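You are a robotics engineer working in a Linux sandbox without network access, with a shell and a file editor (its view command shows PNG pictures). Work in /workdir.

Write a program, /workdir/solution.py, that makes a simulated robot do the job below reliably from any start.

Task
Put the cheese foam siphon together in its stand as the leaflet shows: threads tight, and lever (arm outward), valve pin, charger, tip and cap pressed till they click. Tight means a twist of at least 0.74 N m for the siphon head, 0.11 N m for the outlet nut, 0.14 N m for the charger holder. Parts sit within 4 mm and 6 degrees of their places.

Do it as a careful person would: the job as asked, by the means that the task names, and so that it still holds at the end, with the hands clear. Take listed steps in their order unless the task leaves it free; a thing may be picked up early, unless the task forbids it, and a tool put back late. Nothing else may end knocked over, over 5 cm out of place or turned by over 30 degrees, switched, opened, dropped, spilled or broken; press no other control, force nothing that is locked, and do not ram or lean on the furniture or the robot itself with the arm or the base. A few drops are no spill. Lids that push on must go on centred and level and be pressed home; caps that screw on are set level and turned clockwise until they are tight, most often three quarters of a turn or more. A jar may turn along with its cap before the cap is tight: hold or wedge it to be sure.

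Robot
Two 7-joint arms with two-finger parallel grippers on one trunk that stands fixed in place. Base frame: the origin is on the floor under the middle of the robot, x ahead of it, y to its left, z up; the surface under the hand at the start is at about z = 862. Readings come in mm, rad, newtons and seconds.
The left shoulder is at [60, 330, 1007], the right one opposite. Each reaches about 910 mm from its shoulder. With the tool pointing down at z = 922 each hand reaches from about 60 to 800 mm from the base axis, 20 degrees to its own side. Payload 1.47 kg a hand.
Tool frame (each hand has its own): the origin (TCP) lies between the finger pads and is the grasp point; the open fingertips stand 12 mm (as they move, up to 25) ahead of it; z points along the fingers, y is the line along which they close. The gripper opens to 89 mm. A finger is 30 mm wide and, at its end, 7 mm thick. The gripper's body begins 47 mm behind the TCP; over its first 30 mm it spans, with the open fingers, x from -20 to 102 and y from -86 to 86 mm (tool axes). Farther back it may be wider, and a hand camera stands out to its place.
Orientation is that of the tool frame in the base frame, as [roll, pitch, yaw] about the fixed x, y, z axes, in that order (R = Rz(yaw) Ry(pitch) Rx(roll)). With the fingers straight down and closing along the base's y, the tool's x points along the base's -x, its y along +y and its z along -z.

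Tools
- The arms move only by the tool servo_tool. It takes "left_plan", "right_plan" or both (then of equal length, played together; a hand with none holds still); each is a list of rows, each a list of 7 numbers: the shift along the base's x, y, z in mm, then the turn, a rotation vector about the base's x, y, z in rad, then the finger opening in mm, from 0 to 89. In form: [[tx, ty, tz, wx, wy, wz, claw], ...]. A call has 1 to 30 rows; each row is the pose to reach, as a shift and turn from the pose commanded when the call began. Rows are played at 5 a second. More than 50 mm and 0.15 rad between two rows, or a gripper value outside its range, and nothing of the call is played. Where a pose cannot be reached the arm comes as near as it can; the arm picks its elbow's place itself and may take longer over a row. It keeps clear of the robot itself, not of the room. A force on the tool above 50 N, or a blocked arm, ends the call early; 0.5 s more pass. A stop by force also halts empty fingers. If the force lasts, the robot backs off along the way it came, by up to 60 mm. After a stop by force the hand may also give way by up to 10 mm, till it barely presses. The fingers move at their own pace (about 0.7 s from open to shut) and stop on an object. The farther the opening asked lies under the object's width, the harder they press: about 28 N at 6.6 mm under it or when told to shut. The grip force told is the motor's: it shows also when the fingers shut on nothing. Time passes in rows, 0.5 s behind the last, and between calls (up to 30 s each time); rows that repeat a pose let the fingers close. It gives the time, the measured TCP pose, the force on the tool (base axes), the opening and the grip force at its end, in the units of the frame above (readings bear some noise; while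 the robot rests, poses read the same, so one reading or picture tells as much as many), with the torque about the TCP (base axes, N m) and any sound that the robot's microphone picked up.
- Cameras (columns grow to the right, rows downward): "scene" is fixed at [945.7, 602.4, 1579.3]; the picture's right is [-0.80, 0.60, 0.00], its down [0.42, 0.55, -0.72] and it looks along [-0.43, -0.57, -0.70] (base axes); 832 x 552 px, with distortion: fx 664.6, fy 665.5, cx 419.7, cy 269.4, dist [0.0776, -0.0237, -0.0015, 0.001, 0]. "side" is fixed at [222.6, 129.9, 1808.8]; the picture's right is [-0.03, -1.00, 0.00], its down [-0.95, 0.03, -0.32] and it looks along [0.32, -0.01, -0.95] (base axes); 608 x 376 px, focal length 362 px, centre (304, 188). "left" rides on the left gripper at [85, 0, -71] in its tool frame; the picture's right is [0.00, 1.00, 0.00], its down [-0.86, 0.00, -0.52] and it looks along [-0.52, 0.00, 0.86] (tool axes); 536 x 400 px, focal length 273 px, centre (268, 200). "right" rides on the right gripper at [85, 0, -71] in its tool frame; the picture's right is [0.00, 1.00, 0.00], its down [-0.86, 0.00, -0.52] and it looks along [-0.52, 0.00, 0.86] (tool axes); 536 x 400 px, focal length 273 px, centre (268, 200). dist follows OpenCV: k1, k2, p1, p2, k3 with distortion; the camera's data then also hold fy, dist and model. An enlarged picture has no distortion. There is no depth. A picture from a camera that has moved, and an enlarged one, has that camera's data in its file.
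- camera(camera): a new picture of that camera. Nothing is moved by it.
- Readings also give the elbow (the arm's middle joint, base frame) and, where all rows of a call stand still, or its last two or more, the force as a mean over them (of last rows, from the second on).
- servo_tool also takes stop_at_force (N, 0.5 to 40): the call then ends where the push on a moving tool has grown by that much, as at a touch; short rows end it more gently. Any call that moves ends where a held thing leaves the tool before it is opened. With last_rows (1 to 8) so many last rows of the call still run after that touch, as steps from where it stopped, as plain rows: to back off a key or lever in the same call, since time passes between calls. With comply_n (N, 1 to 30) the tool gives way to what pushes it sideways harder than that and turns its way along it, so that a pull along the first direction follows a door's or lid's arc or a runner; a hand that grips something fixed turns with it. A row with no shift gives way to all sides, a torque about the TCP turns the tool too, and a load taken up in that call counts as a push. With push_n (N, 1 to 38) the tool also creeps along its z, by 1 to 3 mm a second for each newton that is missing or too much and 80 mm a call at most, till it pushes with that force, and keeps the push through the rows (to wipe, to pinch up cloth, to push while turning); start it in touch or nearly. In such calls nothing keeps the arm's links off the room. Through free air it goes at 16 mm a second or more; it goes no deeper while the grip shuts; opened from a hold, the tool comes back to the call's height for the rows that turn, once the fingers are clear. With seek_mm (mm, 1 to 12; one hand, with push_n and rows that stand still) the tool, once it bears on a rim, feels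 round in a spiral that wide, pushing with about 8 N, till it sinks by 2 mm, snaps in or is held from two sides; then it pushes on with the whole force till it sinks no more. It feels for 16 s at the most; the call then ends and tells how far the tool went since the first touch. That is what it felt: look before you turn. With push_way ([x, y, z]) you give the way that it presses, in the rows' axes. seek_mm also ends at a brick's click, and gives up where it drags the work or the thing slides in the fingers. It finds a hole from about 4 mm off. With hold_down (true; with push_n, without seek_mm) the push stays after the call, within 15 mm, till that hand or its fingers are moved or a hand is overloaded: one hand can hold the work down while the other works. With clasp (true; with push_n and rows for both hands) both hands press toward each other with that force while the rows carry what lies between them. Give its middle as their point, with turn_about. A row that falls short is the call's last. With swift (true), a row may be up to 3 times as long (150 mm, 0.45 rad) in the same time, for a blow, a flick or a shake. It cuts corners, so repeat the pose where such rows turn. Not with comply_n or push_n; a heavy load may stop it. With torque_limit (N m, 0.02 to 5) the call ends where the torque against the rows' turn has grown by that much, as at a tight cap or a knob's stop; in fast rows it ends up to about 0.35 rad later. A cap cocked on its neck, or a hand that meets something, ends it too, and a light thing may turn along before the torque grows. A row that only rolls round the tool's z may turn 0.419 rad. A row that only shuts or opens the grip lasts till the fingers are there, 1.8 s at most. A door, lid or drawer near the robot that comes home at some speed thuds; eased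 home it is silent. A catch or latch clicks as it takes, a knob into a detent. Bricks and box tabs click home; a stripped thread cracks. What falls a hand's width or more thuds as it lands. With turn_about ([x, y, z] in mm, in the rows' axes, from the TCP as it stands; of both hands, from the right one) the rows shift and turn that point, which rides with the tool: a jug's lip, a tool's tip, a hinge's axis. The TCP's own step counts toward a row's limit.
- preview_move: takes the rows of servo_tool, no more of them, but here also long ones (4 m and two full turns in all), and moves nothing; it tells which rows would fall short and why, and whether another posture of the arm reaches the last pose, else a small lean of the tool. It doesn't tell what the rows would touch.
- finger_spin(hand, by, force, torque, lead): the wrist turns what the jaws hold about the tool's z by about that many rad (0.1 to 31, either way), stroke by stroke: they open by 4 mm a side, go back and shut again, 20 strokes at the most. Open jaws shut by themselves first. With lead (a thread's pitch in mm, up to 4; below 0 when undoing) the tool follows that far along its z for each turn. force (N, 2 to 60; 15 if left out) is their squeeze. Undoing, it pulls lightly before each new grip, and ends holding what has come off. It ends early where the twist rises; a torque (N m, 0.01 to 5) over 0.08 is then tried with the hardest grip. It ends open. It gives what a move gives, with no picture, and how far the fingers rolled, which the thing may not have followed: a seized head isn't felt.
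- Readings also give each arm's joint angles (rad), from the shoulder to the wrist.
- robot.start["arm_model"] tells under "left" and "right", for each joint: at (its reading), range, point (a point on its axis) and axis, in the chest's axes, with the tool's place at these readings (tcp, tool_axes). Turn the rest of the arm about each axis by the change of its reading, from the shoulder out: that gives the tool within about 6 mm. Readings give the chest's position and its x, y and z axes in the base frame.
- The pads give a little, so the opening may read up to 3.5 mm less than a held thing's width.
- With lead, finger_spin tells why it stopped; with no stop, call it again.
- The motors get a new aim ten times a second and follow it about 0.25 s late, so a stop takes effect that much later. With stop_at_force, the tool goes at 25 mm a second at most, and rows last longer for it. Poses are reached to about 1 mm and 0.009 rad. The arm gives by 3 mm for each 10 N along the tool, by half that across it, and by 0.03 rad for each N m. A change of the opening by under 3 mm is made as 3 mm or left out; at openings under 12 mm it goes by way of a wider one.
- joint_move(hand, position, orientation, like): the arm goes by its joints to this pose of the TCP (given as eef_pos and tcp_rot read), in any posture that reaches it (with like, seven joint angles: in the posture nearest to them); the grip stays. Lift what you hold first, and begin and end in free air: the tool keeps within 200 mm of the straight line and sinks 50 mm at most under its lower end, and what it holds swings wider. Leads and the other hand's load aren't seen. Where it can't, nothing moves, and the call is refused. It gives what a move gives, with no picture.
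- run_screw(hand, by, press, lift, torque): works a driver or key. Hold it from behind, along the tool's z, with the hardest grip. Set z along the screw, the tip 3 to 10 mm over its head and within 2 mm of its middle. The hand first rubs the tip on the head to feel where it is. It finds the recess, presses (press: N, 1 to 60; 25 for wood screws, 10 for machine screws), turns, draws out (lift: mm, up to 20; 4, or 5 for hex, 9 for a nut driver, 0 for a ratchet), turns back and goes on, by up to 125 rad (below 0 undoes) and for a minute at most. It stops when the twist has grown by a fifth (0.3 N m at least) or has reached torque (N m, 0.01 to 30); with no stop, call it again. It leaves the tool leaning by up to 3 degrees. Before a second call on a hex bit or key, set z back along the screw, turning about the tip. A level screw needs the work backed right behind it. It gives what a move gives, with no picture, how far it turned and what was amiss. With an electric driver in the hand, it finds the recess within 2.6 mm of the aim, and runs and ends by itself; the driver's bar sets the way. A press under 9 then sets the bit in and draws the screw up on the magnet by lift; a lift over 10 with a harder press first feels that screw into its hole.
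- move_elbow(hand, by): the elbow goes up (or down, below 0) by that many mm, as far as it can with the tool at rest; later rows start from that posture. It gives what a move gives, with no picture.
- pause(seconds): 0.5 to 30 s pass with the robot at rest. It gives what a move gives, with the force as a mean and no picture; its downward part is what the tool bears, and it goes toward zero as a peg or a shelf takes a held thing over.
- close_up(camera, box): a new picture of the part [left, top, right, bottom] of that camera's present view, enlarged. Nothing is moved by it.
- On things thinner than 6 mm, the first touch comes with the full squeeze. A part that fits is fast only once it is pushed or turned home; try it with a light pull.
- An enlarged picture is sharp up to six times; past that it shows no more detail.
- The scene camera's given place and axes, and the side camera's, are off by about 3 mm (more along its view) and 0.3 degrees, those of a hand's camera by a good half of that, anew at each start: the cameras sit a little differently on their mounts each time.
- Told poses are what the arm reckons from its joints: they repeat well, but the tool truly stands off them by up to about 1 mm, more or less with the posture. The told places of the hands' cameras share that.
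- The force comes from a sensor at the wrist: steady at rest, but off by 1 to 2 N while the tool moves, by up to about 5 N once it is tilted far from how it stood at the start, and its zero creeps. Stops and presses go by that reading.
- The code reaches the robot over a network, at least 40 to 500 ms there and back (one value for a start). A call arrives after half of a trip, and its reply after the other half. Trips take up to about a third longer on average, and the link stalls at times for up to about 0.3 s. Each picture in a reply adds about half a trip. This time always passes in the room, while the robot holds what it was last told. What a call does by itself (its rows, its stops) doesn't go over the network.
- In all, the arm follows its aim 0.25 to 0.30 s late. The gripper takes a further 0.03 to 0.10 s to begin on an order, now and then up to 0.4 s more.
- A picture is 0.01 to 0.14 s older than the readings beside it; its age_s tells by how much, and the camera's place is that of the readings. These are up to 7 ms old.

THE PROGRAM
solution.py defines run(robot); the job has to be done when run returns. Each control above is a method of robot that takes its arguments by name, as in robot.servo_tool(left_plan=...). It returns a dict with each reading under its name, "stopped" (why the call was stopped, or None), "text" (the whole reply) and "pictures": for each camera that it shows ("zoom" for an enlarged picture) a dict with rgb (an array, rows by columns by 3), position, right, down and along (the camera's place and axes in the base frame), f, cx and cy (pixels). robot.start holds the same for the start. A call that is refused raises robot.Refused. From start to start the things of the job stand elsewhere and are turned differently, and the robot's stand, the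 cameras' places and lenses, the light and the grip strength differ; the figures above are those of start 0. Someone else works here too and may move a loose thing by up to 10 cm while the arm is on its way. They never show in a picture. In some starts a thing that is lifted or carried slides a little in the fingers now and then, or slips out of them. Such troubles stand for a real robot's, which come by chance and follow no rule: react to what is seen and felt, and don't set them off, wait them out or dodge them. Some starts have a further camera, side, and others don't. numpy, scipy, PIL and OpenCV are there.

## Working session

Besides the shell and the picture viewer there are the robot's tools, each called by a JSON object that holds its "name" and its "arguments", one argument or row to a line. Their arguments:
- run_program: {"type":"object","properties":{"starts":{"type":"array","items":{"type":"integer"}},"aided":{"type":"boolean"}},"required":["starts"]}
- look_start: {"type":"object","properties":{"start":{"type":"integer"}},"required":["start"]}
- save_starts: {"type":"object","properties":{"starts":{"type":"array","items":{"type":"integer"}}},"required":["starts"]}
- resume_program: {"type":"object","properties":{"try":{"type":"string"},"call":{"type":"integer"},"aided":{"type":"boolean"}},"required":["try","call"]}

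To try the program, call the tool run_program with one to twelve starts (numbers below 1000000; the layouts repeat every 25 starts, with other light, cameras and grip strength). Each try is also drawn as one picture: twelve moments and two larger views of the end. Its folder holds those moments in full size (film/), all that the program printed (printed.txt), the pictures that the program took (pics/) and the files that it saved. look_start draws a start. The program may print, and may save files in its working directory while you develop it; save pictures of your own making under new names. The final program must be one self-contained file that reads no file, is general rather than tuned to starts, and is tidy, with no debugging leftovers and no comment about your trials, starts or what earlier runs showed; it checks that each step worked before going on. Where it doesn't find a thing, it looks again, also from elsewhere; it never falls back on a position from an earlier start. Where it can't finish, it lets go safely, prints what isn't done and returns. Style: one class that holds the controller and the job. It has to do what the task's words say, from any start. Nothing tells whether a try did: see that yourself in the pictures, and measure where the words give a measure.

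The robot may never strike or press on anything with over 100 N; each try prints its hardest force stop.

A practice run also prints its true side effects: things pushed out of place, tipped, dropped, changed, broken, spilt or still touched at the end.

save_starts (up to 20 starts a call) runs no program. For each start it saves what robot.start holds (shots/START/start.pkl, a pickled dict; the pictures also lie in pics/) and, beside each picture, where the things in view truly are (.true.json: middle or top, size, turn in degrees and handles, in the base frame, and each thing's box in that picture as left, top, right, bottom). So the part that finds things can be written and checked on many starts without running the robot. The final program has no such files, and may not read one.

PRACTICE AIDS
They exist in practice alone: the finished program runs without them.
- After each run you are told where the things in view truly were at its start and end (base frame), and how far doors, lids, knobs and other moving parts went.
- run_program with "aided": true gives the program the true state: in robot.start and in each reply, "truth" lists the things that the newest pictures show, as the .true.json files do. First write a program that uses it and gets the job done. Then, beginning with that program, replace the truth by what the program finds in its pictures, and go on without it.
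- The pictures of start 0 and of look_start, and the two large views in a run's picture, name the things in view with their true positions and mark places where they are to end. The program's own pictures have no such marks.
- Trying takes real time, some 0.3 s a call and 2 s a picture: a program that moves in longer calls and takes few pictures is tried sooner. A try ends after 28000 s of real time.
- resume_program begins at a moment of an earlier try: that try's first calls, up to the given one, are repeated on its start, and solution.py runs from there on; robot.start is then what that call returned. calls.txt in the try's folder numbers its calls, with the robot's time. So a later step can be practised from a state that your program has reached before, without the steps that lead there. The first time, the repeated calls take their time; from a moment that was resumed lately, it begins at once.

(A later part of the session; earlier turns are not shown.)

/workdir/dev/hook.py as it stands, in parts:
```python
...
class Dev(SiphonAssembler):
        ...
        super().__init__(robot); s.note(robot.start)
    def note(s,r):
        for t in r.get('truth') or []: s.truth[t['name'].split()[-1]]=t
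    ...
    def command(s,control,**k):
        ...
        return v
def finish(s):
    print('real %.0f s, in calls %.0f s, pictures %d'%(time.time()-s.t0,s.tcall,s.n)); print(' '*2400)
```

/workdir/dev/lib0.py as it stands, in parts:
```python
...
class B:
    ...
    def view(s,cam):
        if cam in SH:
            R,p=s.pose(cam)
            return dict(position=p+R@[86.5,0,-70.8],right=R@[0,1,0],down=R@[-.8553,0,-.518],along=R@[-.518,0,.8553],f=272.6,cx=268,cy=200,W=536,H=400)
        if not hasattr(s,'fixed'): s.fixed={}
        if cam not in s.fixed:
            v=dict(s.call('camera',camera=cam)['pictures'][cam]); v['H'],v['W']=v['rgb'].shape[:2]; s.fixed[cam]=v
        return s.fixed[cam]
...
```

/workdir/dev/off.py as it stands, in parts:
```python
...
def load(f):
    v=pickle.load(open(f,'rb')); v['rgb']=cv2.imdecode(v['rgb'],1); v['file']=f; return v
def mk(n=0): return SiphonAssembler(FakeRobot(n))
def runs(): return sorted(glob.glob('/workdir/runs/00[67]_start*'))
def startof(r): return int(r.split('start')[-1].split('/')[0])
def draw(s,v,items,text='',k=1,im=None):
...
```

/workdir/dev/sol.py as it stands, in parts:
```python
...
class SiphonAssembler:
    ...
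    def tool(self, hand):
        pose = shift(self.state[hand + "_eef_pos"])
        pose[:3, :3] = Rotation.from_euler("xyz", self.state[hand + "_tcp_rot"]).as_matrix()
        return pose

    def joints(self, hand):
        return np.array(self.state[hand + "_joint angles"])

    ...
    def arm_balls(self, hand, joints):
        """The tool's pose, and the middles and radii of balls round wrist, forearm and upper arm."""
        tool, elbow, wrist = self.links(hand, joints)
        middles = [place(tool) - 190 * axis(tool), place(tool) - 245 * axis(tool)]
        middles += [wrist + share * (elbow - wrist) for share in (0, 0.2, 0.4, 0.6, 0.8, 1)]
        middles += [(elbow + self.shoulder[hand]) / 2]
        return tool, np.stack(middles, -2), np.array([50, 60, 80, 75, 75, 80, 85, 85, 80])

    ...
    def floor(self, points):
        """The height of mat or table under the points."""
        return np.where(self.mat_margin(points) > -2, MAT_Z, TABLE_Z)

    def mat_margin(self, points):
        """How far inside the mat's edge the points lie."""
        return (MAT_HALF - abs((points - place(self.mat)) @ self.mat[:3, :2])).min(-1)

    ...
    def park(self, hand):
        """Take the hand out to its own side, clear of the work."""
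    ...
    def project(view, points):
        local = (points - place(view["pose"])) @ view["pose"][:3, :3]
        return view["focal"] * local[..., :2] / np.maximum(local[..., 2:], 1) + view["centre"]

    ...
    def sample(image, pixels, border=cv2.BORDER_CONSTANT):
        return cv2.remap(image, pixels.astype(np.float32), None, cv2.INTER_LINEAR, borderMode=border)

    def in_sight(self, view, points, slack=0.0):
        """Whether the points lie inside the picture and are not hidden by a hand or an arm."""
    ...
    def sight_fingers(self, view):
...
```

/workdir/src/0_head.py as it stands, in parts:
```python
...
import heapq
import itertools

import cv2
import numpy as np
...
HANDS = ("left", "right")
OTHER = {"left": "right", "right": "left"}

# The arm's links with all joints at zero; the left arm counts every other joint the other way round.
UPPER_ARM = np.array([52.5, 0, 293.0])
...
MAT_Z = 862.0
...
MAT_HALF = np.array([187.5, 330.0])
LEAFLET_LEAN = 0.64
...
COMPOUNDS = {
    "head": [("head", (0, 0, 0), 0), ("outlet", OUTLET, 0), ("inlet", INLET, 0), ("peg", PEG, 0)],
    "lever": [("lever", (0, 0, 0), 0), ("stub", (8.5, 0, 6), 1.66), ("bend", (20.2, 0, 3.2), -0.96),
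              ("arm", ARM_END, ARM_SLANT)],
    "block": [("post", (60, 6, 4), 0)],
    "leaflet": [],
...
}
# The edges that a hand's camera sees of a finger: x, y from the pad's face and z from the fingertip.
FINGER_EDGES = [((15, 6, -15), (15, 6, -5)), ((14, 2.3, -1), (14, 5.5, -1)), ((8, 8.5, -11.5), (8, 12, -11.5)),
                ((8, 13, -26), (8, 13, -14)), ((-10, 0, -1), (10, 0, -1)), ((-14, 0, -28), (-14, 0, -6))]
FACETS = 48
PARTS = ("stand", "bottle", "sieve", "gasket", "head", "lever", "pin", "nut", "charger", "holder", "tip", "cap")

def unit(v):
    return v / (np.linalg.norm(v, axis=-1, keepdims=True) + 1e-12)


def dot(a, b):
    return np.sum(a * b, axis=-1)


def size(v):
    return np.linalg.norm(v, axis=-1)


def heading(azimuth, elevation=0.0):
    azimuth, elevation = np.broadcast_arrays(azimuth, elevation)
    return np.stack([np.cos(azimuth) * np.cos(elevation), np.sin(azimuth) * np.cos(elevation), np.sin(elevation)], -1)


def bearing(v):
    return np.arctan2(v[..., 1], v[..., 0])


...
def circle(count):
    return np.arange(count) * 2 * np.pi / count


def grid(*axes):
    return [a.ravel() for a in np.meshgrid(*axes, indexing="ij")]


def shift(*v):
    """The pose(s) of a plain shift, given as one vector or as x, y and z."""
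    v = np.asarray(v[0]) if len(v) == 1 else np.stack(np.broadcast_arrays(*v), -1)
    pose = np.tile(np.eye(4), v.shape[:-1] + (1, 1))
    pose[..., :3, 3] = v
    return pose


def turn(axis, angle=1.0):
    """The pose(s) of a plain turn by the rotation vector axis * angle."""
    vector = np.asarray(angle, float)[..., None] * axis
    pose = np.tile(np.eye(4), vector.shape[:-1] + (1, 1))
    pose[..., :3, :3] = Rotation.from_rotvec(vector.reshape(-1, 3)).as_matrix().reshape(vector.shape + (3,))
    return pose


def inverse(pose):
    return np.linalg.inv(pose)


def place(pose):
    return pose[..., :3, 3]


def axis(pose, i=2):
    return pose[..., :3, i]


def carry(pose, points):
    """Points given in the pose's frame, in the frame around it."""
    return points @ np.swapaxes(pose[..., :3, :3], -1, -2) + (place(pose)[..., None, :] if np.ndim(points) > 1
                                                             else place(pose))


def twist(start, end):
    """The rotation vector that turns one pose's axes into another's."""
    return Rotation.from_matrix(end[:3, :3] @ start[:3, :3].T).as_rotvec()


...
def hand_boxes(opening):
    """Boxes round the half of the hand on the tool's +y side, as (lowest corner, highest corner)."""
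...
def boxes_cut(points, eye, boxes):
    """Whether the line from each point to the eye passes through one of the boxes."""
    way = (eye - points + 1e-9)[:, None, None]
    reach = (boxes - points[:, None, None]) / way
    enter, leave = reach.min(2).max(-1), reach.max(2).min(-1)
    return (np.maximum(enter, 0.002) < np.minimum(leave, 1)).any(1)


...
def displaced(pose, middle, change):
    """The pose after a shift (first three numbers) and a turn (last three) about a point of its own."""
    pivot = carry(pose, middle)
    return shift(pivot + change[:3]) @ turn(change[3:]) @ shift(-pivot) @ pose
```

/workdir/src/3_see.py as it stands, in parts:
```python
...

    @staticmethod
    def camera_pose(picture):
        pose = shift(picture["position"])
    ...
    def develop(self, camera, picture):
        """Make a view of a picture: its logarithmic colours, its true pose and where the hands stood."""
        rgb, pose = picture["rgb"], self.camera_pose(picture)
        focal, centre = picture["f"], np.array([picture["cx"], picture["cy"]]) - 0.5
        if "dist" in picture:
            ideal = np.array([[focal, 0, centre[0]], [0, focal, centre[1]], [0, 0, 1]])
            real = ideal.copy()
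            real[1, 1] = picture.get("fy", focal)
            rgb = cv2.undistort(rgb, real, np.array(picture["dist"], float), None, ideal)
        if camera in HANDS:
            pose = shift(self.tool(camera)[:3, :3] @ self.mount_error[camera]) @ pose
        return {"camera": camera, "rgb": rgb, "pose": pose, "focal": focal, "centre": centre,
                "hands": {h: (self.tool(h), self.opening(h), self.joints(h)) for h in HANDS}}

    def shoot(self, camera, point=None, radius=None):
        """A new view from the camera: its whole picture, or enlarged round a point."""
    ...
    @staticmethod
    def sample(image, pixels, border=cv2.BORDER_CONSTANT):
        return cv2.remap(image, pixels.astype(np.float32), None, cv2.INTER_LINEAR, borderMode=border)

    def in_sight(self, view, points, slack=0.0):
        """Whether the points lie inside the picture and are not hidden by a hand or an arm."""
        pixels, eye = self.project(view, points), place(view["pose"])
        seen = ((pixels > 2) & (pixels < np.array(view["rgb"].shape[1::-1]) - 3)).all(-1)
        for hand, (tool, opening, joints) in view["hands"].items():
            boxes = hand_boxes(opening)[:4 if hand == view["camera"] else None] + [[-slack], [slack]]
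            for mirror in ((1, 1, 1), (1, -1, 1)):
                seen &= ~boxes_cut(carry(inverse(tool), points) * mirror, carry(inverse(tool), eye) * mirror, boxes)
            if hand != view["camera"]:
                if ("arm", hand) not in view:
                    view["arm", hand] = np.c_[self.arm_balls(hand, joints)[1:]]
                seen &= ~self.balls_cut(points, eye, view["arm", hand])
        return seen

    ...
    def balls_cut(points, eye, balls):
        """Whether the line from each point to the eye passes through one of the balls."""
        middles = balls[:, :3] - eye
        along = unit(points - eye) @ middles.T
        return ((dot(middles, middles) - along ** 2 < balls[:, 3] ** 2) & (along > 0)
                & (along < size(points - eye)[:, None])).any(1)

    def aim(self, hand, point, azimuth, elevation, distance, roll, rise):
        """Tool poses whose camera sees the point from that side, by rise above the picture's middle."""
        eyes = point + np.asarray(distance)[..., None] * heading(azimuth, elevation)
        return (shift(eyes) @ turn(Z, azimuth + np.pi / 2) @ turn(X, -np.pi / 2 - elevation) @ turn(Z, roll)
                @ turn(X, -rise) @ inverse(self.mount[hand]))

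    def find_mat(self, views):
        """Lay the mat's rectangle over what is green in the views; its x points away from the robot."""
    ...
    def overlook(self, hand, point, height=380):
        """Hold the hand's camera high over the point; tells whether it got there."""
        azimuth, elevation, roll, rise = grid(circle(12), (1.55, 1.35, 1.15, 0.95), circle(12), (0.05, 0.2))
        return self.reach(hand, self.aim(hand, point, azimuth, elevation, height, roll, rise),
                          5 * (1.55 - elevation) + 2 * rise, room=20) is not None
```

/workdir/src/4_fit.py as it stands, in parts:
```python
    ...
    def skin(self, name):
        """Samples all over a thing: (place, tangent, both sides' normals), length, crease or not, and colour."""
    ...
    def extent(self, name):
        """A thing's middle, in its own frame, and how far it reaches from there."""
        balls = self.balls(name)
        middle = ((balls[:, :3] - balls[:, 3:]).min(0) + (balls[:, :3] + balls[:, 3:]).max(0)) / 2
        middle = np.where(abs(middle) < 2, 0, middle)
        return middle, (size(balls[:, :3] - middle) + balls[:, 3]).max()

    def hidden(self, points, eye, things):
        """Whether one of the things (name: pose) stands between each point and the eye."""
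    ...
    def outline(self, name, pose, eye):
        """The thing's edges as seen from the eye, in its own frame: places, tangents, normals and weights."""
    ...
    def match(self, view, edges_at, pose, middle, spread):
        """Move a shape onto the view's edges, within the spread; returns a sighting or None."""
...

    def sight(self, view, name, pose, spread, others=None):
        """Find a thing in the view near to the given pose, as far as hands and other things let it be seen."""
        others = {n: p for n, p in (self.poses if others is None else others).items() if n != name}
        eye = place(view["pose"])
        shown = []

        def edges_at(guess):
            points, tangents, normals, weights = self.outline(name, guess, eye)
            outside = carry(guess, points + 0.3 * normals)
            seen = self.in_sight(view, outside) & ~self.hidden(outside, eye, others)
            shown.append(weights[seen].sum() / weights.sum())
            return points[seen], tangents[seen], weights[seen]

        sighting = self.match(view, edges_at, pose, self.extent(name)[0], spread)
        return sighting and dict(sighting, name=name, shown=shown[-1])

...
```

```bash
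cd /workdir/dev; cat > t_mount.py <<'E'
from off import *
s=mk(); F=pickle.load(open('/workdir/tmp/fits.pkl','rb'))
from collections import defaultdict
RES=defaultdict(list); D=[]
for r in runs():
    for h in HANDS:
        rows=[]
        for f,(n,p,sc) in F.items():
            if not f.startswith(r+'/') or '_'+h+'_' not in f or sc<0.4 or n=='lever': continue
            v=load(f); t=v['truth'][n]; tool=v['hands'][h][0]
            c=carry(p,t['size'][2]/2*Z); q=carry(inverse(tool),c); e=q-carry(inverse(tool),np.array(t['centre']))
            rows.append((n,q,e))
        if len(rows)<6: continue
        E=np.array([e for _,_,e in rows]); m=np.median(E,0)
        v=load(glob.glob(r+'/v*%s_fingers.pkl'%h)[0]); g=s.sight_fingers(v); ef=place(inverse(v['hands'][h][0])@g['pose'])
        ray=unit(np.array([0,0,15.])-place(s.mount[h])); B=np.array([np.cross(Y,ray),Y,ray])
        print(r[-8:],h,len(rows),'mount',B@m,'fingers',B@ef,'diff',B@(ef-m),'%.2f'%g['score']); D.append(B@(ef-m))
        for n,q,e in rows:
            ray=unit(q-place(s.mount[h])); RES[n].append(np.array([np.cross(Y,ray),Y,ray])@(e-m))
print(np.median(D,0),np.std(D,0))
for n,q in RES.items(): print('%-8s'%n,np.mean(q,0),np.std(q,0))
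E
python3 t_mount.py
```

```text
_start15 left 10 mount [-1.47  1.38  1.34] fingers [-1.77  1.03 -2.48] diff [-0.29 -0.35 -3.82] 0.41
_start15 right 12 mount [-2.97 -0.01 -0.81] fingers [-0.88  0.84 -5.55] diff [ 2.09  0.85 -4.73] 0.45
_start18 left 10 mount [ 2.42 -0.19 -0.59] fingers [ 3.32  0.2  -1.56] diff [ 0.9   0.39 -0.97] 0.38
_start18 right 12 mount [-2.3  -1.27  0.42] fingers [-2.09 -2.05 -3.09] diff [ 0.21 -0.78 -3.51] 0.35
7_start0 left 10 mount [-1.59 -2.21  1.42] fingers [-1.4  -1.13 -3.1 ] diff [ 0.19  1.08 -4.52] 0.40
7_start0 right 12 mount [ 1.45  0.13 -1.21] fingers [ 1.6  -0.64 -4.55] diff [ 0.15 -0.77 -3.33] 0.42
_start13 left 12 mount [ 2.58 -0.89  0.91] fingers [ 1.32 -0.43 -2.38] diff [-1.26  0.46 -3.29] 0.41
_start13 right 10 mount [-0.22  1.17 -1.21] fingers [-1.26  1.92 -2.36] diff [-1.04  0.74 -1.15] 0.35
_start14 left 14 mount [ 0.5  -1.97 -1.01] fingers [ 0.61 -2.59 -0.91] diff [ 0.11 -0.61  0.1 ] 0.39
_start14 right 8 mount [ 1.69 -0.13 -2.36] fingers [ 0.41  1.73 -3.36] diff [-1.28  1.86 -1.  ] 0.36
_start17 left 14 mount [-0.46 -2.75  0.02] fingers [ 0.24 -1.62 -4.68] diff [ 0.7   1.13 -4.7 ] 0.44
_start17 right 8 mount [-0.66  0.08  2.89] fingers [ 0.94 -1.56 -1.68] diff [ 1.59 -1.63 -4.57] 0.42
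_start19 left 8 mount [ 0.4  -1.48 -0.74] fingers [ 0.25 -2.01 -0.46] diff [-0.15 -0.53  0.28] 0.31
_start19 right 14 mount [ 2.49  2.61 -0.88] fingers [-0.29  2.21  0.94] diff [-2.78 -0.4   1.82] 0.36
7_start2 left 8 mount [-0.07  1.65 -3.03] fingers [ 0.07  1.85 -2.98] diff [0.14 0.2  0.05] 0.35
7_start2 right 13 mount [-1.6   0.83 -5.49] fingers [-3.1  -2.65  0.89] diff [-1.5  -3.47  6.38] 0.29
7_start6 right 18 mount [-1.46 -0.08  0.6 ] fingers [-1.61 -1.8  -4.01] diff [-0.15 -1.72 -4.61] 0.45
7_start7 left 14 mount [-2.18 -2.4   3.49] fingers [-2.28 -1.31 -0.95] diff [-0.1   1.09 -4.45] 0.41
7_start7 right 8 mount [-1.7   0.39 -2.63] fingers [-0.43  0.17 -2.87] diff [ 1.27 -0.22 -0.25] 0.31
[ 0.11 -0.22 -3.29] [1.13 1.22 2.85]
stand    [-0.06  0.2   0.8 ] [0.79 0.66 0.59]
bottle   [ 0.07  0.14 -0.77] [0.77 0.86 0.49]
gasket   [ 0.13 -0.25  0.05] [0.52 0.38 0.47]
head     [0.34 0.05 0.21] [0.62 0.58 0.39]
nut      [-0.11  0.27 -0.21] [0.59 0.62 0.72]
sieve    [0.3  0.06 0.07] [0.53 0.89 0.78]
pin      [-0.11 -0.13  0.54] [0.58 0.59 1.09]
charger  [-0.06  0.18 -0.21] [0.49 0.58 0.85]
holder   [ 0.    0.1  -0.18] [0.62 1.06 0.53]
tip      [-0.03  0.06 -0.53] [0.81 0.61 1.37]
cap      [-0.05 -0.08  0.88] [0.75 0.75 0.73]
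```

```bash
cd /workdir
python3 - <<'E'
s=open('src/0_head.py').read()
a=s.index("# The edges that a hand's camera"); b=s.index('FACETS = 48')
s=s[:a]+'''# Colours against the mat's, as logarithms of lightness, green and warmth: (usual value, usual spread).
SHADES = np.float32([(1 / 3, 1 / 3, 1 / 3), (-0.5, 1, -0.5), (1, 0, -1)])
COLOURS = {
    "steel": ((-0.5, -0.10, 0.0), (2.0, 0.06, 0.2)), "white": ((0.3, -0.09, 0.04), (1.0, 0.055, 0.15)),
    "black": ((-1.6, -0.07, -0.02), (1.0, 0.075, 0.25)), "red": ((-0.7, -0.56, 1.08), (1.5, 0.35, 0.7)),
    "brass": ((-0.8, 0.28, 1.05), (1.5, 0.35, 0.75)), "yellow": ((-0.4, 0.38, 1.4), (1.5, 0.45, 0.9)),
    "blue": ((-0.7, -0.08, -0.8), (1.5, 0.25, 0.5)),
}
'''+s[b:]
s=s.replace('PARTS = (','STANDING = ("stand", "bottle", "sieve", "gasket", "head", "cap", "block")\nPARTS = (',1)
open('src/0_head.py','w').write(s)
s=open('src/4_fit.py').read()
s=s[:s.index('    def sight(self')]+'''    def sight(self, view, group, spread):
        """Find a rigid group of things (name: pose) in the view; the sighting tells the pose of the first."""
        first, pose = next(iter(group.items()))
        within = {name: inverse(pose) @ own for name, own in group.items()}
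        others = {name: own for name, own in self.scene().items() if name not in group}
        eye = place(view["pose"])
        shown = []

        def edges_at(guess):
            found, things = [], {name: guess @ local for name, local in within.items()}
            for name, local in within.items():
                points, tangents, normals, weights = self.outline(name, things[name], eye)
                outside = carry(things[name], points + 0.3 * normals)
                rest = {other: own for other, own in {**others, **things}.items() if other != name}
                seen = self.in_sight(view, outside) & ~self.hidden(outside, eye, rest)
                found.append((carry(local, points), tangents @ local[:3, :3].T, weights, seen))
            points, tangents, weights, seen = (np.concatenate(column) for column in zip(*found))
            shown.append(weights[seen].sum() / weights.sum())
            return points[seen], tangents[seen], weights[seen]

        sighting = self.match(view, edges_at, pose, self.extent(first)[0], spread)
        return dict(sighting or {"score": 0.0, "pose": pose}, name=first, shown=shown[-1])

    def scene(self):
        """The poses of all things, those in the hands included."""
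        carried = {load[0]: self.tool(hand) @ load[1] for hand, load in self.held.items() if load}
        return {**self.poses, **carried}

    def middle(self, name, pose=None):
        return carry(self.poses[name] if pose is None else pose, self.extent(name)[0])

'''
s=s.replace('''        balls = self.balls(name)
        middle = ((balls[:, :3] - balls[:, 3:]).min(0) + (balls[:, :3] + balls[:, 3:]).max(0)) / 2
        middle = np.where(abs(middle) < 2, 0, middle)
        return middle, (size(balls[:, :3] - middle) + balls[:, 3]).max()
''','''        if ("extent", name) not in self.cache:
            balls = self.balls(name)
            middle = ((balls[:, :3] - balls[:, 3:]).min(0) + (balls[:, :3] + balls[:, 3:]).max(0)) / 2
            middle = np.where(abs(middle) < 2, 0, middle)
            self.cache["extent", name] = middle, (size(balls[:, :3] - middle) + balls[:, 3]).max()
        return self.cache["extent", name]
''')
open('src/4_fit.py','w').write(s)
E
cat > src/5_find.py <<'E'
    # ------------------------------------------------------------------ finding things

    def tint(self, view, colour):
        """Per pixel: how much it looks like this colour (0 to 1)."""
        if colour not in view:
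            ratio = cv2.GaussianBlur(view["rgb"].astype(np.float32), (0, 0), 0.9) / self.mat_colour[view["camera"]]
            usual, spread = np.float32(COLOURS[colour])
            off = (np.log(ratio + 0.08) @ SHADES.T - usual) / spread
            view[colour] = 1 / (1 + dot(off, off) ** 3)
        return view[colour]

    def ridges(self, view, slack):
        """For eight directions: how clear an edge of that direction is within slack pixels."""
        if ("ridges", slack) not in view:
            slopes = self.slopes(view)
            steep = slopes[..., 0]
            crest = np.clip(3 * steep / cv2.dilate(steep, np.ones((3, 3))) - 2, 0, 1) * steep ** 2 / (steep ** 2 + 2)
            reach = cv2.getStructuringElement(cv2.MORPH_ELLIPSE, (2 * slack + 1,) * 2)
            view["ridges", slack] = np.stack([cv2.blur(cv2.dilate(
                crest * np.clip(2.5 * slopes[..., 1:] @ np.float32(way[:2]) - 1.2, 0, 1), reach), (3, 3))
                for way in heading(circle(8))])
        return view["ridges", slack]

    def sketch(self, name, pose, eye):
        """A few points of a thing as seen from about there: on its edges (with tangents) and on its faces."""
        middle = self.extent(name)[0]
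        way = carry(inverse(pose), eye) - middle
        key = name, tuple(np.round(5 * unit(way))), round(2 * np.log(size(way)))
        if key not in self.cache:
            points, tangents, _, weights = self.outline(name, pose, eye)
            frames, lengths, _, colours = self.skin(name)
            facing = dot(frames[:, 2], unit(middle + way - frames[:, 0]))
            faces = np.flatnonzero((colours != "") & (facing > 0.35))
            faces = faces[evenly(lengths[faces] * facing[faces], 90)]
            faces = faces[~self.hidden(frames[faces, 0] + 0.3 * frames[faces, 2], middle + way, {name: np.eye(4)})]
            edges, faces = evenly(weights, 60), faces[::1 + len(faces) // 40]
            self.cache[key] = points[edges], tangents[edges], frames[faces, 0], colours[faces]
        return self.cache[key]

    def likeness(self, view, name, pose, offsets):
        """How well the view's colours suit the thing at the pose, shifted by each of the offsets (0 to 1)."""
        _, _, faces, colours = self.sketch(name, pose, place(view["pose"]))
        pixels = self.project(view, carry(pose, faces) + offsets[:, None])
        return sum((self.sample(self.tint(view, colour), pixels[:, colours == colour]).sum(1)
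                    for colour in set(colours)), np.zeros(len(offsets))) / max(len(faces), 1)

    def rests(self, name, odd=False):
        """The ways in which a thing usually lies on a level top, or all the other ways."""
        if name == "leaflet":
            return turn(Z, bearing(axis(self.mat, 0)) + np.arange(-0.36, 0.37, 0.04)) @ turn(Y, LEAFLET_LEAN)
        if name == "lever":
            roll, pitch = grid(circle(8), (-0.8, 0, 0.8)) if odd else ([np.pi / 2, -np.pi / 2], 0.09)
            tilts = turn(Y, pitch) @ turn(X, roll)
        elif odd and name != "block":
            tilts = turn(Y, np.array([0, 0.12, 0.38, 0.5, 0.62, 1]) * np.pi)
        else:
            tilts = turn(Y, [0 if name in STANDING else np.pi / 2])
        found = []
        for tilt in tilts:
            level = shift(-carry(tilt, self.extent(name)[0])) @ tilt
            level[2, 3] -= carry(level, self.skin(name)[0][:, 0])[:, 2].min()
            round_about = abs(tilt[2, 2]) > 0.999 and name not in COMPOUNDS
            found += list(turn(Z, circle(1 if round_about else 48 if name == "block" else 24)) @ level)
        return found

    def guesses(self, view, name, near=None, odd=False):
        """Rough poses of a thing that suit the view, best first; near is a point and a distance."""
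        middle, reach = self.extent(name)
        eye, step = place(view["pose"]), np.clip(reach / 8, 2, 5)
        x, y = grid(*(np.arange(-half, half, step) for half in MAT_HALF + 130))
        spots = carry(self.mat, np.c_[x, y, 0 * x])
        spots[:, 2] = self.floor(spots)
        wanted = x > MAT_HALF[0] - 20 if name == "leaflet" else self.mat_margin(spots) > (-130 if odd else -8)
        if near:
            wanted &= size((spots - near[0])[:, :2]) < near[1]
        rests = self.rests(name, odd)
        scale = view["focal"] / (eye[2] - MAT_Z)
        own = np.max([self.tint(view, colour) for colour in set(self.skin(name)[3]) - {""}], 0)
        own = cv2.blur(own, (int(1.2 * min(reach, 70) * scale) | 1,) * 2)
        pixels = self.project(view, spots + carry(rests[len(rests) // 2], middle))
        wanted &= self.sample(own, pixels.reshape(len(set(x)), -1, 2)).ravel() > 0.12
        spots, cells = spots[wanted], (x // 90 * 100 + y // 90)[wanted]
        ridges = self.ridges(view, int(np.clip(round(0.6 * step * scale), 1, 8)))
        found = []
        for cell, rest in itertools.product(set(cells), rests):
            centre = spots[cells == cell].mean(0)
            pose, offsets = shift(centre) @ rest, spots[cells == cell] - centre
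            colour = self.likeness(view, name, pose, offsets)
            offsets, colour = offsets[colour > 0.3], colour[colour > 0.3]
            points, tangents = self.sketch(name, pose, eye)[:2]
            along = self.project(view, carry(pose, points + tangents)) - self.project(view, carry(pose, points))
            ways = np.round((bearing(along) + np.pi / 2) * 8 / np.pi).astype(int) % 8
            pixels = np.round(self.project(view, carry(pose, points) + offsets[:, None])).astype(int)
            inside = np.clip(pixels, 0, np.array(ridges.shape[:0:-1]) - 1)
            edges = np.where((pixels == inside).all(-1), ridges[ways, inside[..., 1], inside[..., 0]], 0.2)
            scores = edges.mean(1) * colour
            found += [(scores[i], offsets[i], pose) for i in np.argsort(-scores)[:4]]
        found.sort(key=lambda guess: -guess[0])
        return [(score, shift(offset) @ pose) for score, offset, pose in found[:400] if score > 0.08]

    def bunches(self, name, guesses):
        """The guesses sorted by place, with a few clearly different ones for each place."""
        bunches = []
        for _, pose in guesses:
            apart = [size(self.middle(name, pose) - self.middle(name, bunch[0])) for bunch in bunches]
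            if min(apart, default=np.inf) > 0.5 * self.extent(name)[1] + 4:
                bunches.append([pose])
                continue
            bunch = bunches[np.argmin(apart)]
            if all(size(twist(pose, other)) > 0.4 or size(place(pose) - place(other)) > 9 for other in bunch):
                bunch.append(pose)
        return bunches

    def judge(self, view, name, pose):
        """Fit a loose thing to the view from a rough pose; the sighting's worth counts edges and colours."""
        ray = unit(self.middle(name, pose) - place(view["pose"]))
        tilt = 0.015 if abs(pose[2, 2]) > 0.999 or name == "leaflet" else 0.12
        spread = np.diag([2.5, 2.5, 2.5, tilt, tilt, min(4 / self.extent(name)[1], 0.14)])
        spread[:3, :3] += 3 * np.outer(ray, ray)
        sighting = self.sight(view, {name: pose}, spread)
        colour = self.likeness(view, name, sighting["pose"], np.zeros((1, 3)))[0]
        return dict(sighting, worth=sighting["score"] * min(colour / 0.7, 1) * min(sighting["shown"] / 0.6, 1))

E
python3 - <<'E'
s=open('/workdir/src/0_head.py').read()
s=s.replace('''def shift(*v):''','''def evenly(weights, count):
    """Indices of so many samples, spread by their weights."""
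    shares = np.sort(np.arange(count) * 0.618034 % 1)
    return np.searchsorted(np.cumsum(weights), shares * weights.sum())[:count * (len(weights) > 0)]


def shift(*v):''')
open('/workdir/src/0_head.py','w').write(s)
E
cat > dev/t_guess.py <<'E'
from off import *
for r in runs()[int(sys.argv[1])::2]:
    s=mk(startof(r)); V=[load(f) for f in sorted(glob.glob(r+'/v*survey*')) if 'scene' not in f]
    s.mat=V[0]['mat']; T=load(sorted(glob.glob(r+'/v*fingers*'))[-1])['truth']
    for v in V:
        x,y=grid(np.arange(-170,170,6),np.arange(-310,310,6)); P=carry(v['mat'],np.c_[x,y,0*x]); P=P[s.in_sight(v,P)]
        s.mat_colour[v['camera']]=np.float32(np.median(s.sample(v['rgb'],s.project(v,P)[None])[0],0))
    out=[]; t0=time.time()
    for n in PARTS+('block',):
        c=np.array(T[n]['centre']); res=[]
        for v in V:
            G=s.guesses(v,n); B=s.bunches(n,G)
            for b in B[:4]: res.append(([g[0] for g in G if g[1] is b[0]][0],size((s.middle(n,b[0])-c)[:2])<14))
        good=max([a for a,b in res if b],default=0); bad=max([a for a,b in res if not b],default=0)
        out.append('%s %.2f/%.2f%s'%(n[:4],good,bad,'!' if bad>=good else ''))
    print(r[-7:],' '.join(out),'%.0fs'%(time.time()-t0),flush=True)
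E
dev/mk e3; cd dev; export OMP_NUM_THREADS=1; python3 t_guess.py 0 & python3 t_guess.py 1; wait
```

```text
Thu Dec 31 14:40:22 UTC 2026
start18 stan 0.73/0.22 bott 0.69/0.32 siev 0.74/0.29 gask 0.70/0.00 head 0.56/0.50 leve 0.00/0.34! pin 0.35/0.17 nut 0.26/0.30! char 0.56/0.47 hold 0.45/0.33 tip 0.00/0.38! cap 0.60/0.00 bloc 0.70/0.26 11s
start15 stan 0.70/0.23 bott 0.47/0.39 siev 0.71/0.36 gask 0.79/0.00 head 0.56/0.42 leve 0.00/0.39! pin 0.41/0.17 nut 0.31/0.36! char 0.68/0.61 hold 0.50/0.52! tip 0.42/0.37 cap 0.71/0.09 bloc 0.75/0.29 13s
start13 stan 0.75/0.19 bott 0.53/0.33 siev 0.56/0.27 gask 0.80/0.00 head 0.61/0.51 leve 0.24/0.29! pin 0.38/0.16 nut 0.27/0.24 char 0.67/0.54 hold 0.35/0.31 tip 0.28/0.39! cap 0.67/0.00 bloc 0.70/0.25 10s
_start0 stan 0.84/0.16 bott 0.39/0.37 siev 0.71/0.30 gask 0.65/0.00 head 0.59/0.50 leve 0.00/0.36! pin 0.39/0.12 nut 0.42/0.36 char 0.75/0.59 hold 0.48/0.46 tip 0.42/0.41 cap 0.53/0.00 bloc 0.83/0.38 11s
start17 stan 0.68/0.27 bott 0.49/0.35 siev 0.67/0.27 gask 0.73/0.00 head 0.59/0.47 leve 0.00/0.30! pin 0.36/0.17 nut 0.30/0.32! char 0.51/0.49 hold 0.34/0.39! tip 0.46/0.32 cap 0.67/0.00 bloc 0.61/0.53 11s
start14 stan 0.73/0.18 bott 0.41/0.32 siev 0.65/0.32 gask 0.70/0.00 head 0.59/0.57 leve 0.00/0.35! pin 0.39/0.22 nut 0.00/0.31! char 0.73/0.56 hold 0.37/0.43! tip 0.44/0.36 cap 0.65/0.00 bloc 0.59/0.28 11s
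_start2 stan 0.68/0.15 bott 0.37/0.31 siev 0.42/0.25 gask 0.72/0.00 head 0.57/0.45 leve 0.00/0.33! pin 0.45/0.17 nut 0.45/0.29 char 0.74/0.47 hold 0.40/0.42! tip 0.42/0.39 cap 0.64/0.00 bloc 0.63/0.35 12s
start19 stan 0.70/0.22 bott 0.00/0.37! siev 0.63/0.28 gask 0.78/0.00 head 0.67/0.52 leve 0.00/0.41! pin 0.42/0.20 nut 0.36/0.48! char 0.79/0.50 hold 0.43/0.48! tip 0.42/0.43! cap 0.63/0.00 bloc 0.56/0.22 13s
_start7 stan 0.74/0.19 bott 0.28/0.36! siev 0.63/0.32 gask 0.75/0.00 head 0.44/0.54! leve 0.00/0.32! pin 0.38/0.14 nut 0.39/0.30 char 0.69/0.53 hold 0.45/0.33 tip 0.45/0.40 cap 0.57/0.00 bloc 0.69/0.33 10s
_start6 stan 0.76/0.16 bott 0.50/0.29 siev 0.64/0.30 gask 0.72/0.00 head 0.52/0.47 leve 0.28/0.38! pin 0.17/0.17! nut 0.39/0.31 char 0.00/0.57! hold 0.52/0.41 tip 0.42/0.34 cap 0.72/0.00 bloc 0.79/0.32 11s
```

```bash
cd /workdir && python3 - <<'E'
s=open('src/5_find.py').read()
s=s.replace('''on its edges (with tangents) and on its faces."""''','''on its edges (with tangents), faces and around it."""''')
s=s.replace("points, tangents, _, weights = self.outline(name, pose, eye)","points, tangents, normals, weights = self.outline(name, pose, eye)")
s=s.replace('''            self.cache[key] = points[edges], tangents[edges], frames[faces, 0], colours[faces]
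''','''            rays = unit(points[edges] - middle - way)
            aside = unit(np.cross(rays, tangents[edges]))
            around = points[edges] + aside * np.sign(dot(aside, normals[edges]))[:, None] * (2.5 + reach / 20)
            around = around[~self.hidden(around + 2 * reach * rays, middle + way, {name: np.eye(4)})]
            self.cache[key] = points[edges], tangents[edges], frames[faces, 0], colours[faces], around
''').replace('''        middle = self.extent(name)[0]
        way = carry''','''        middle, reach = self.extent(name)
        way = carry''')
s=s.replace("_, _, faces, colours = self.sketch","_, _, faces, colours, _ = self.sketch")
s=s.replace('''        own = cv2.blur(own, (int(1.2 * min(reach, 70) * scale) | 1,) * 2)
        pixels = self.project(view, spots + carry(rests[len(rests) // 2], middle))
        wanted &= self.sample(own, pixels.reshape(len(set(x)), -1, 2)).ravel() > 0.12
''','''        middles = spots + carry(rests[len(rests) // 2], middle)
        wanted &= self.sample(cv2.blur(own, (int(1.2 * min(reach, 70) * scale) | 1,) * 2),
                              self.project(view, middles).reshape(len(set(x)), -1, 2)).ravel() > 0.1
        wanted[wanted] = ~self.hidden(middles[wanted] + 4 * Z, eye, {n: p for n, p in self.poses.items() if n != name})
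''')
s=s.replace('''            offsets, colour = offsets[colour > 0.3], colour[colour > 0.3]
            points, tangents = self.sketch(name, pose, eye)[:2]
''','''            offsets, colour = offsets[colour > 0.3], colour[colour > 0.3]
            if not len(offsets):
                continue
            points, tangents, _, _, around = self.sketch(name, pose, eye)
            alike = self.sample(own, self.project(view, carry(pose, around) + offsets[:, None])).mean(1)
''').replace("scores = edges.mean(1) * colour","scores = edges.mean(1) * colour * (1 - (0.4 if odd else 0.8) * alike)")
open('src/5_find.py','w').write(s)
E
dev/mk e3; cd dev; export OMP_NUM_THREADS=1; python3 t_guess.py 0 & python3 t_guess.py 1; wait
```

```text
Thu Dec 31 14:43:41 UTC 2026
start18 stan 0.68/0.17 bott 0.61/0.21 siev 0.71/0.18 gask 0.70/0.00 head 0.53/0.28 leve 0.00/0.20! pin 0.36/0.14 nut 0.25/0.24 char 0.54/0.32 hold 0.41/0.19 tip 0.00/0.22! cap 0.59/0.00 bloc 0.64/0.23 13s
start15 stan 0.68/0.18 bott 0.35/0.21 siev 0.66/0.21 gask 0.78/0.00 head 0.54/0.23 leve 0.00/0.19! pin 0.40/0.12 nut 0.27/0.19 char 0.65/0.31 hold 0.47/0.26 tip 0.39/0.20 cap 0.69/0.08 bloc 0.72/0.26 15s
start13 stan 0.74/0.16 bott 0.51/0.22 siev 0.53/0.17 gask 0.80/0.00 head 0.58/0.30 leve 0.23/0.17 pin 0.36/0.13 nut 0.28/0.18 char 0.61/0.33 hold 0.21/0.19 tip 0.29/0.20 cap 0.65/0.00 bloc 0.69/0.23 12s
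_start0 stan 0.82/0.14 bott 0.36/0.37! siev 0.69/0.16 gask 0.65/0.00 head 0.54/0.18 leve 0.25/0.22 pin 0.38/0.10 nut 0.41/0.24 char 0.73/0.31 hold 0.45/0.30 tip 0.41/0.38 cap 0.51/0.00 bloc 0.80/0.35 14s
start17 stan 0.66/0.20 bott 0.48/0.20 siev 0.64/0.20 gask 0.72/0.00 head 0.50/0.21 leve 0.23/0.17 pin 0.34/0.12 nut 0.28/0.19 char 0.31/0.27 hold 0.32/0.24 tip 0.43/0.19 cap 0.65/0.00 bloc 0.52/0.51 14s
start14 stan 0.70/0.21 bott 0.39/0.21 siev 0.63/0.19 gask 0.69/0.00 head 0.56/0.39 leve 0.19/0.21! pin 0.38/0.16 nut 0.21/0.23! char 0.71/0.35 hold 0.27/0.29! tip 0.42/0.25 cap 0.64/0.00 bloc 0.56/0.25 13s
_start2 stan 0.64/0.10 bott 0.27/0.23 siev 0.40/0.12 gask 0.72/0.00 head 0.56/0.16 leve 0.18/0.17 pin 0.40/0.13 nut 0.44/0.24 char 0.59/0.33 hold 0.36/0.27 tip 0.40/0.26 cap 0.63/0.00 bloc 0.60/0.30 14s
start19 stan 0.67/0.18 bott 0.00/0.31! siev 0.56/0.17 gask 0.76/0.00 head 0.62/0.23 leve 0.00/0.22! pin 0.41/0.15 nut 0.35/0.19 char 0.78/0.36 hold 0.42/0.26 tip 0.41/0.32 cap 0.61/0.00 bloc 0.54/0.19 15s
_start7 stan 0.70/0.15 bott 0.35/0.23 siev 0.61/0.15 gask 0.74/0.00 head 0.38/0.31 leve 0.20/0.19 pin 0.38/0.12 nut 0.38/0.22 char 0.66/0.31 hold 0.39/0.18 tip 0.44/0.31 cap 0.55/0.00 bloc 0.68/0.29 12s
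_start6 stan 0.69/0.13 bott 0.45/0.23 siev 0.63/0.15 gask 0.72/0.00 head 0.52/0.25 leve 0.29/0.21 pin 0.16/0.15 nut 0.35/0.22 char 0.00/0.33! hold 0.51/0.25 tip 0.38/0.28 cap 0.70/0.00 bloc 0.77/0.31 14s
```

```bash
cd /workdir && python3 - <<'E'
s=open('src/3_see.py').read()
s=s.replace('''    @staticmethod
    def project(view''','''    def scan(self, camera):
        """A new view of the camera's whole picture, twice as fine."""
        height, width = (count // 2 for count in self.lenses[camera]["rgb"].shape[:2])
        tiles = [[self.command("close_up", camera=camera, box=[x, y, x + width, y + height])["pictures"]["zoom"]
                  for x in (0, width)] for y in (0, height)]
        rgb = np.vstack([np.hstack([tile["rgb"] for tile in row]) for row in tiles])
        view = self.develop(camera, dict(tiles[0][0], rgb=rgb))
        if camera not in self.mat_colour:
            spots = self.mat_spots(6, -15)
            colours = self.sample(rgb, self.project(view, spots[self.in_sight(view, spots)])[None])
            self.mat_colour[camera] = np.median(colours[0], 0).astype(np.float32)
        return view

    def mat_spots(self, step, beyond):
        """Points all over the mat, and so far beyond its edge."""
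        x, y = grid(*(np.arange(-half, half, step) for half in MAT_HALF + beyond))
        spots = carry(self.mat, np.c_[x, y, 0 * x])
        return np.c_[spots[:, :2], self.floor(spots)]

    @staticmethod
    def project(view''')
s=s.replace('''    def sample(image, pixels, border=cv2.BORDER_CONSTANT):
        return cv2.remap(image, pixels.astype(np.float32), None, cv2.INTER_LINEAR, borderMode=border)
''','''    def sample(image, pixels):
        return cv2.remap(image, pixels.astype(np.float32), None, cv2.INTER_LINEAR)
''')
a=s.index('    def in_sight'); b=s.index('    @staticmethod\n    def balls_cut')
s=s[:a]+'''    def in_sight(self, view, points):
        """Whether the points lie inside the picture and are not hidden by a hand or an arm."""
        pixels = self.project(view, points)
        seen = ((pixels > 2) & (pixels < np.array(view["rgb"].shape[1::-1]) - 3)).all(-1)
        for hand, stance in view["hands"].items():
            seen &= ~self.hand_cut(points, place(view["pose"]), stance, hand == view["camera"])
        return seen

    def stance(self, hand):
        return self.tool(hand), self.opening(hand), np.c_[self.arm_balls(hand, self.joints(hand))[1:]]

    def hand_cut(self, points, eye, stance, fingers_only=False):
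        """Whether the line from each point to the eye passes through a hand or its arm."""
        tool, opening, arm = stance
        boxes = hand_boxes(opening)[:4 if fingers_only else None]
        cut = [boxes_cut(carry(inverse(tool), points) * mirror, carry(inverse(tool), eye) * mirror, boxes)
               for mirror in ((1, 1, 1), (1, -1, 1))]
        return np.any(cut if fingers_only else cut + [self.balls_cut(points, eye, arm)], 0)

'''+s[b:]
s=s.replace('{h: (self.tool(h), self.opening(h), self.joints(h)) for h in HANDS}','{hand: self.stance(hand) for hand in HANDS}')
open('src/3_see.py','w').write(s)

s=open('src/5_find.py').read()
s=s.replace('''        x, y = grid(*(np.arange(-half, half, step) for half in MAT_HALF + 130))
        spots = carry(self.mat, np.c_[x, y, 0 * x])
        spots[:, 2] = self.floor(spots)
''','''        spots = self.mat_spots(step, 130)
        x, y, _ = carry(inverse(self.mat), spots).T
''')
s=s.replace('''        wanted &= self.sample(cv2.blur(own, (int(1.2 * min(reach, 70) * scale) | 1,) * 2),
                              self.project(view, middles).reshape(len(set(x)), -1, 2)).ravel() > 0.1
''','''        pixels = np.round(self.project(view, middles)).astype(int)
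        wanted &= ((pixels >= 0) & (pixels < own.shape[::-1])).all(1)
        wanted[wanted] = cv2.blur(own, (int(1.2 * min(reach, 70) * scale) | 1,) * 2).T[tuple(pixels[wanted].T)] > 0.1
''')
a=s.index('    def bunches'); b=s.index('    def judge')
s=s[:a]+'''    def bunches(self, name, guesses):
        """The guesses sorted by place: for each place its best score and a few clearly different poses."""
        bunches = []
        for score, pose in guesses:
            apart = [size(self.middle(name, pose) - self.middle(name, poses[0])) for _, poses in bunches]
            if min(apart, default=np.inf) > 0.5 * self.extent(name)[1] + 4:
                bunches.append((score, [pose]))
                continue
            poses = bunches[np.argmin(apart)][1]
            if all(size(twist(pose, other)) > 0.4 or size(place(pose) - place(other)) > 9 for other in poses[:12]):
                poses.append(pose)
        return bunches

'''+s[b:]
s+='''    def note(self, sighting):
        """Keep the pose of a sighted thing if the sighting is good; tells whether it is."""
        name, pose = sighting["name"], sighting["pose"]
        if sighting["worth"] < 0.3:
            return False
        if pose[2, 2] > 0.997:
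            pose = displaced(pose, self.extent(name)[0], np.r_[0, 0, 0, np.cross(axis(pose), Z)])
        self.poses[name] = pose
        return True

    def close_look(self, camera, name, pose):
        return self.shoot(camera, self.middle(name, pose), self.extent(name)[1] + 12)

    def find(self, name, views, near=None, odd=False):
        """Search the views for a thing and make sure of it on enlarged pictures; tells whether it is found."""
        leads = [(score, view["camera"], poses) for view in views
                 for score, poses in self.bunches(name, self.guesses(view, name, near, odd))]
        sightings = []
        for _, camera, poses in sorted(leads, key=lambda lead: -lead[0])[:5]:
            view = self.close_look(camera, name, poses[0])
            best = max((self.judge(view, name, pose) for pose in poses[:12 if odd else 5]), key=WORTH)
            sightings += [best, self.judge(view, name, best["pose"])]
            if max(map(WORTH, sightings)) > 0.48:
                break
        return bool(sightings) and self.note(max(sightings, key=WORTH))

    def hunt(self, names):
        """Look over the mat from one place after another till these things are found; tells whether they are."""
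        for name in names:
            self.poses.pop(name, None)
        for along, across, height in ((0, 165, 380), (110, 230, 300), (-100, 230, 300), (110, 0, 300), (-100, 0, 300)):
            views = []
            for hand in HANDS[:2 if across else 1]:
                point = carry(self.mat, np.array([along, across * np.sign(self.shoulder[hand][1]), 0]))
                if not across:
                    self.park(OTHER[hand])
                if self.overlook(hand, point, height):
                    views.append(self.scan(hand))
            for odd, name in itertools.product((False, True), names):
                if name not in self.poses:
                    self.find(name, views, odd=odd)
            if all(name in self.poses for name in names):
                return True
        return False

    def find_leaflet(self):
        """Find the leaflet behind the mat, so as to keep clear of it."""
        point = carry(self.mat, np.array([MAT_HALF[0] + 110, 0, 110]))
        aside, elevation, roll = grid((-0.3, -0.15, 0, 0.15, 0.3), (0.6, 0.75, 0.9), (0, np.pi))
        for hand in HANDS:
            tools = self.aim(hand, point, bearing(-axis(self.mat, 0)) + aside, elevation, 450, roll, 0.15 + 0 * roll)
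            self.park(OTHER[hand])
            if self.reach(hand, tools, 3 * abs(aside), room=20) is not None and self.find("leaflet", [self.scan(hand)]):
                return

    def calibrate(self, hand):
        """See the stand with the hand turned in several ways, to learn how the camera sits on its mount."""
        azimuth, elevation, roll = grid(circle(12), (0.9, 1.15, 1.4), circle(12))
        rows, values, tools = [np.c_[np.eye(3) / 4, np.zeros((3, 3))], 2 * np.eye(6)[5:]], [np.zeros(3), [2 * MAT_Z]], []
        for _ in range(4):
            choices = self.aim(hand, self.middle("stand"), azimuth, elevation, 215, roll, 0.12 + 0 * roll)
            alike = sum((np.exp(np.sum(choices[:, :3, :3] * tool[:3, :3], (1, 2)) - 1) for tool in tools), 0 * roll)
            before = place(self.poses["stand"])
            if self.reach(hand, choices, alike, room=20) is None or not self.look_again(hand, "stand"):
                break
            if tools and size(place(self.poses["stand"]) - before) > 15:
                return self.calibrate(hand)
            tools.append(self.tool(hand))
            rows.append(np.c_[-tools[-1][:3, :3], np.eye(3)])
            values.append(place(self.poses["stand"]))
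        if tools:
            solution = np.linalg.lstsq(np.vstack(rows), np.concatenate(values), rcond=None)[0]
            self.mount_error[hand] = self.mount_error[hand] + solution[:3]
            self.poses["stand"] = shift(solution[3:])
        return len(tools) > 2

    def look_again(self, hand, name):
        """Check from where the hand is that a thing is still there, or near to it; tells whether it is seen."""
        pose = self.poses[name]
        sighting = self.judge(self.close_look(hand, name, pose), name, pose)
        if sighting["worth"] > 0.48:
            return self.note(sighting)
        views = [self.scan(hand)]
        return (self.find(name, views, (place(pose), 160)) or self.note(sighting)
                or self.find(name, views, (place(pose), 80), odd=True))

'''
open('src/5_find.py','w').write(s)
s=open('src/0_head.py').read()
s=s.replace('import itertools\n','import itertools\nimport operator\n').replace('OTHER = {"left": "right", "right": "left"}\n','OTHER = {"left": "right", "right": "left"}\nWORTH = operator.itemgetter("worth")\n')
open('src/0_head.py','w').write(s)
s=open('dev/hook.py').read()
s=s.replace('s.note(','s.jot(').replace('def note(s,r)','def jot(s,r)')
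s=s.replace('def finish(s):','''    def err(s,n,pose):
        t=s.truth.get(n)
        if not t: return ''
        c=carry(pose,np.array([12.3,0,-5.3]) if n=='lever' else np.array([0,0,162.]) if n=='leaflet' else t['size'][2]/2*Z)
        return 'err %s tilt %.0f/%d'%((c-t['centre']).round(1),np.degrees(np.arccos(np.clip(pose[2,2],-1,1))),t['tilt'])
    def note(s,g):
        ok=super().note(g)
        print('   seen' if ok else '   NOT seen',g['name'],'v%s'%g.get('view',{}).get('id'),'worth %.2f score %.2f shown %.2f'%(g['worth'],g['score'],g['shown']),s.middle(g['name'],g['pose']).round(1),s.err(g['name'],g['pose']))
        return ok
    def close_look(s,c,n,p):
        s.tag=n; return super().close_look(c,n,p)
    def scan(s,c):
        s.tag='scan'; return super().scan(c)
def finish(s):''')
open('dev/hook.py','w').write(s)
s=open('dev/off.py').read()
s=s.replace("v['file']=f; return v","v['file']=f\n    for h,(a,b,c) in v['hands'].items():\n        if np.ndim(c)==1: v['hands'][h]=(a,b,np.array([[0,0,0,1.]]))\n    return v")
open('dev/off.py','w').write(s)
E
cat > dev/e4.py <<'E'
def run(robot):
    s=Dev(robot); s.tag='start'
    try:
        views=[s.develop(c,p) for c,p in robot.start['pictures'].items()]
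        print(s.find_mat([v for v in views if v['camera']!='side']),place(s.mat),np.degrees(bearing(axis(s.mat,0))))
        print('hunt',s.hunt(("stand","block","bottle","head","sieve","gasket","holder","charger","cap","pin","nut","tip","lever")))
        s.find_leaflet()
        for h in HANDS:
            s.park(OTHER[h]); print('calib',s.calibrate(h),s.mount_error[h],s.err('stand',s.poses['stand']))
        if 'leaflet' in s.poses:
            p=carry(s.poses['leaflet'],np.array([0,-160,50.])); s.tag='above'
            az,el,roll=grid(bearing(-axis(s.poses['leaflet'],0))+np.array([-.1,0,.1]),(0.64,0.75),circle(8))
            if s.reach('right',s.aim('right',p,az,el,250,roll,0.1+0*roll),room=20) is not None: s.shoot('right',p,75)
    except Exception: traceback.print_exc(file=sys.stdout)
    finish(s)
E
dev/mk e4
```

```text
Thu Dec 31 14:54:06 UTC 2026
```

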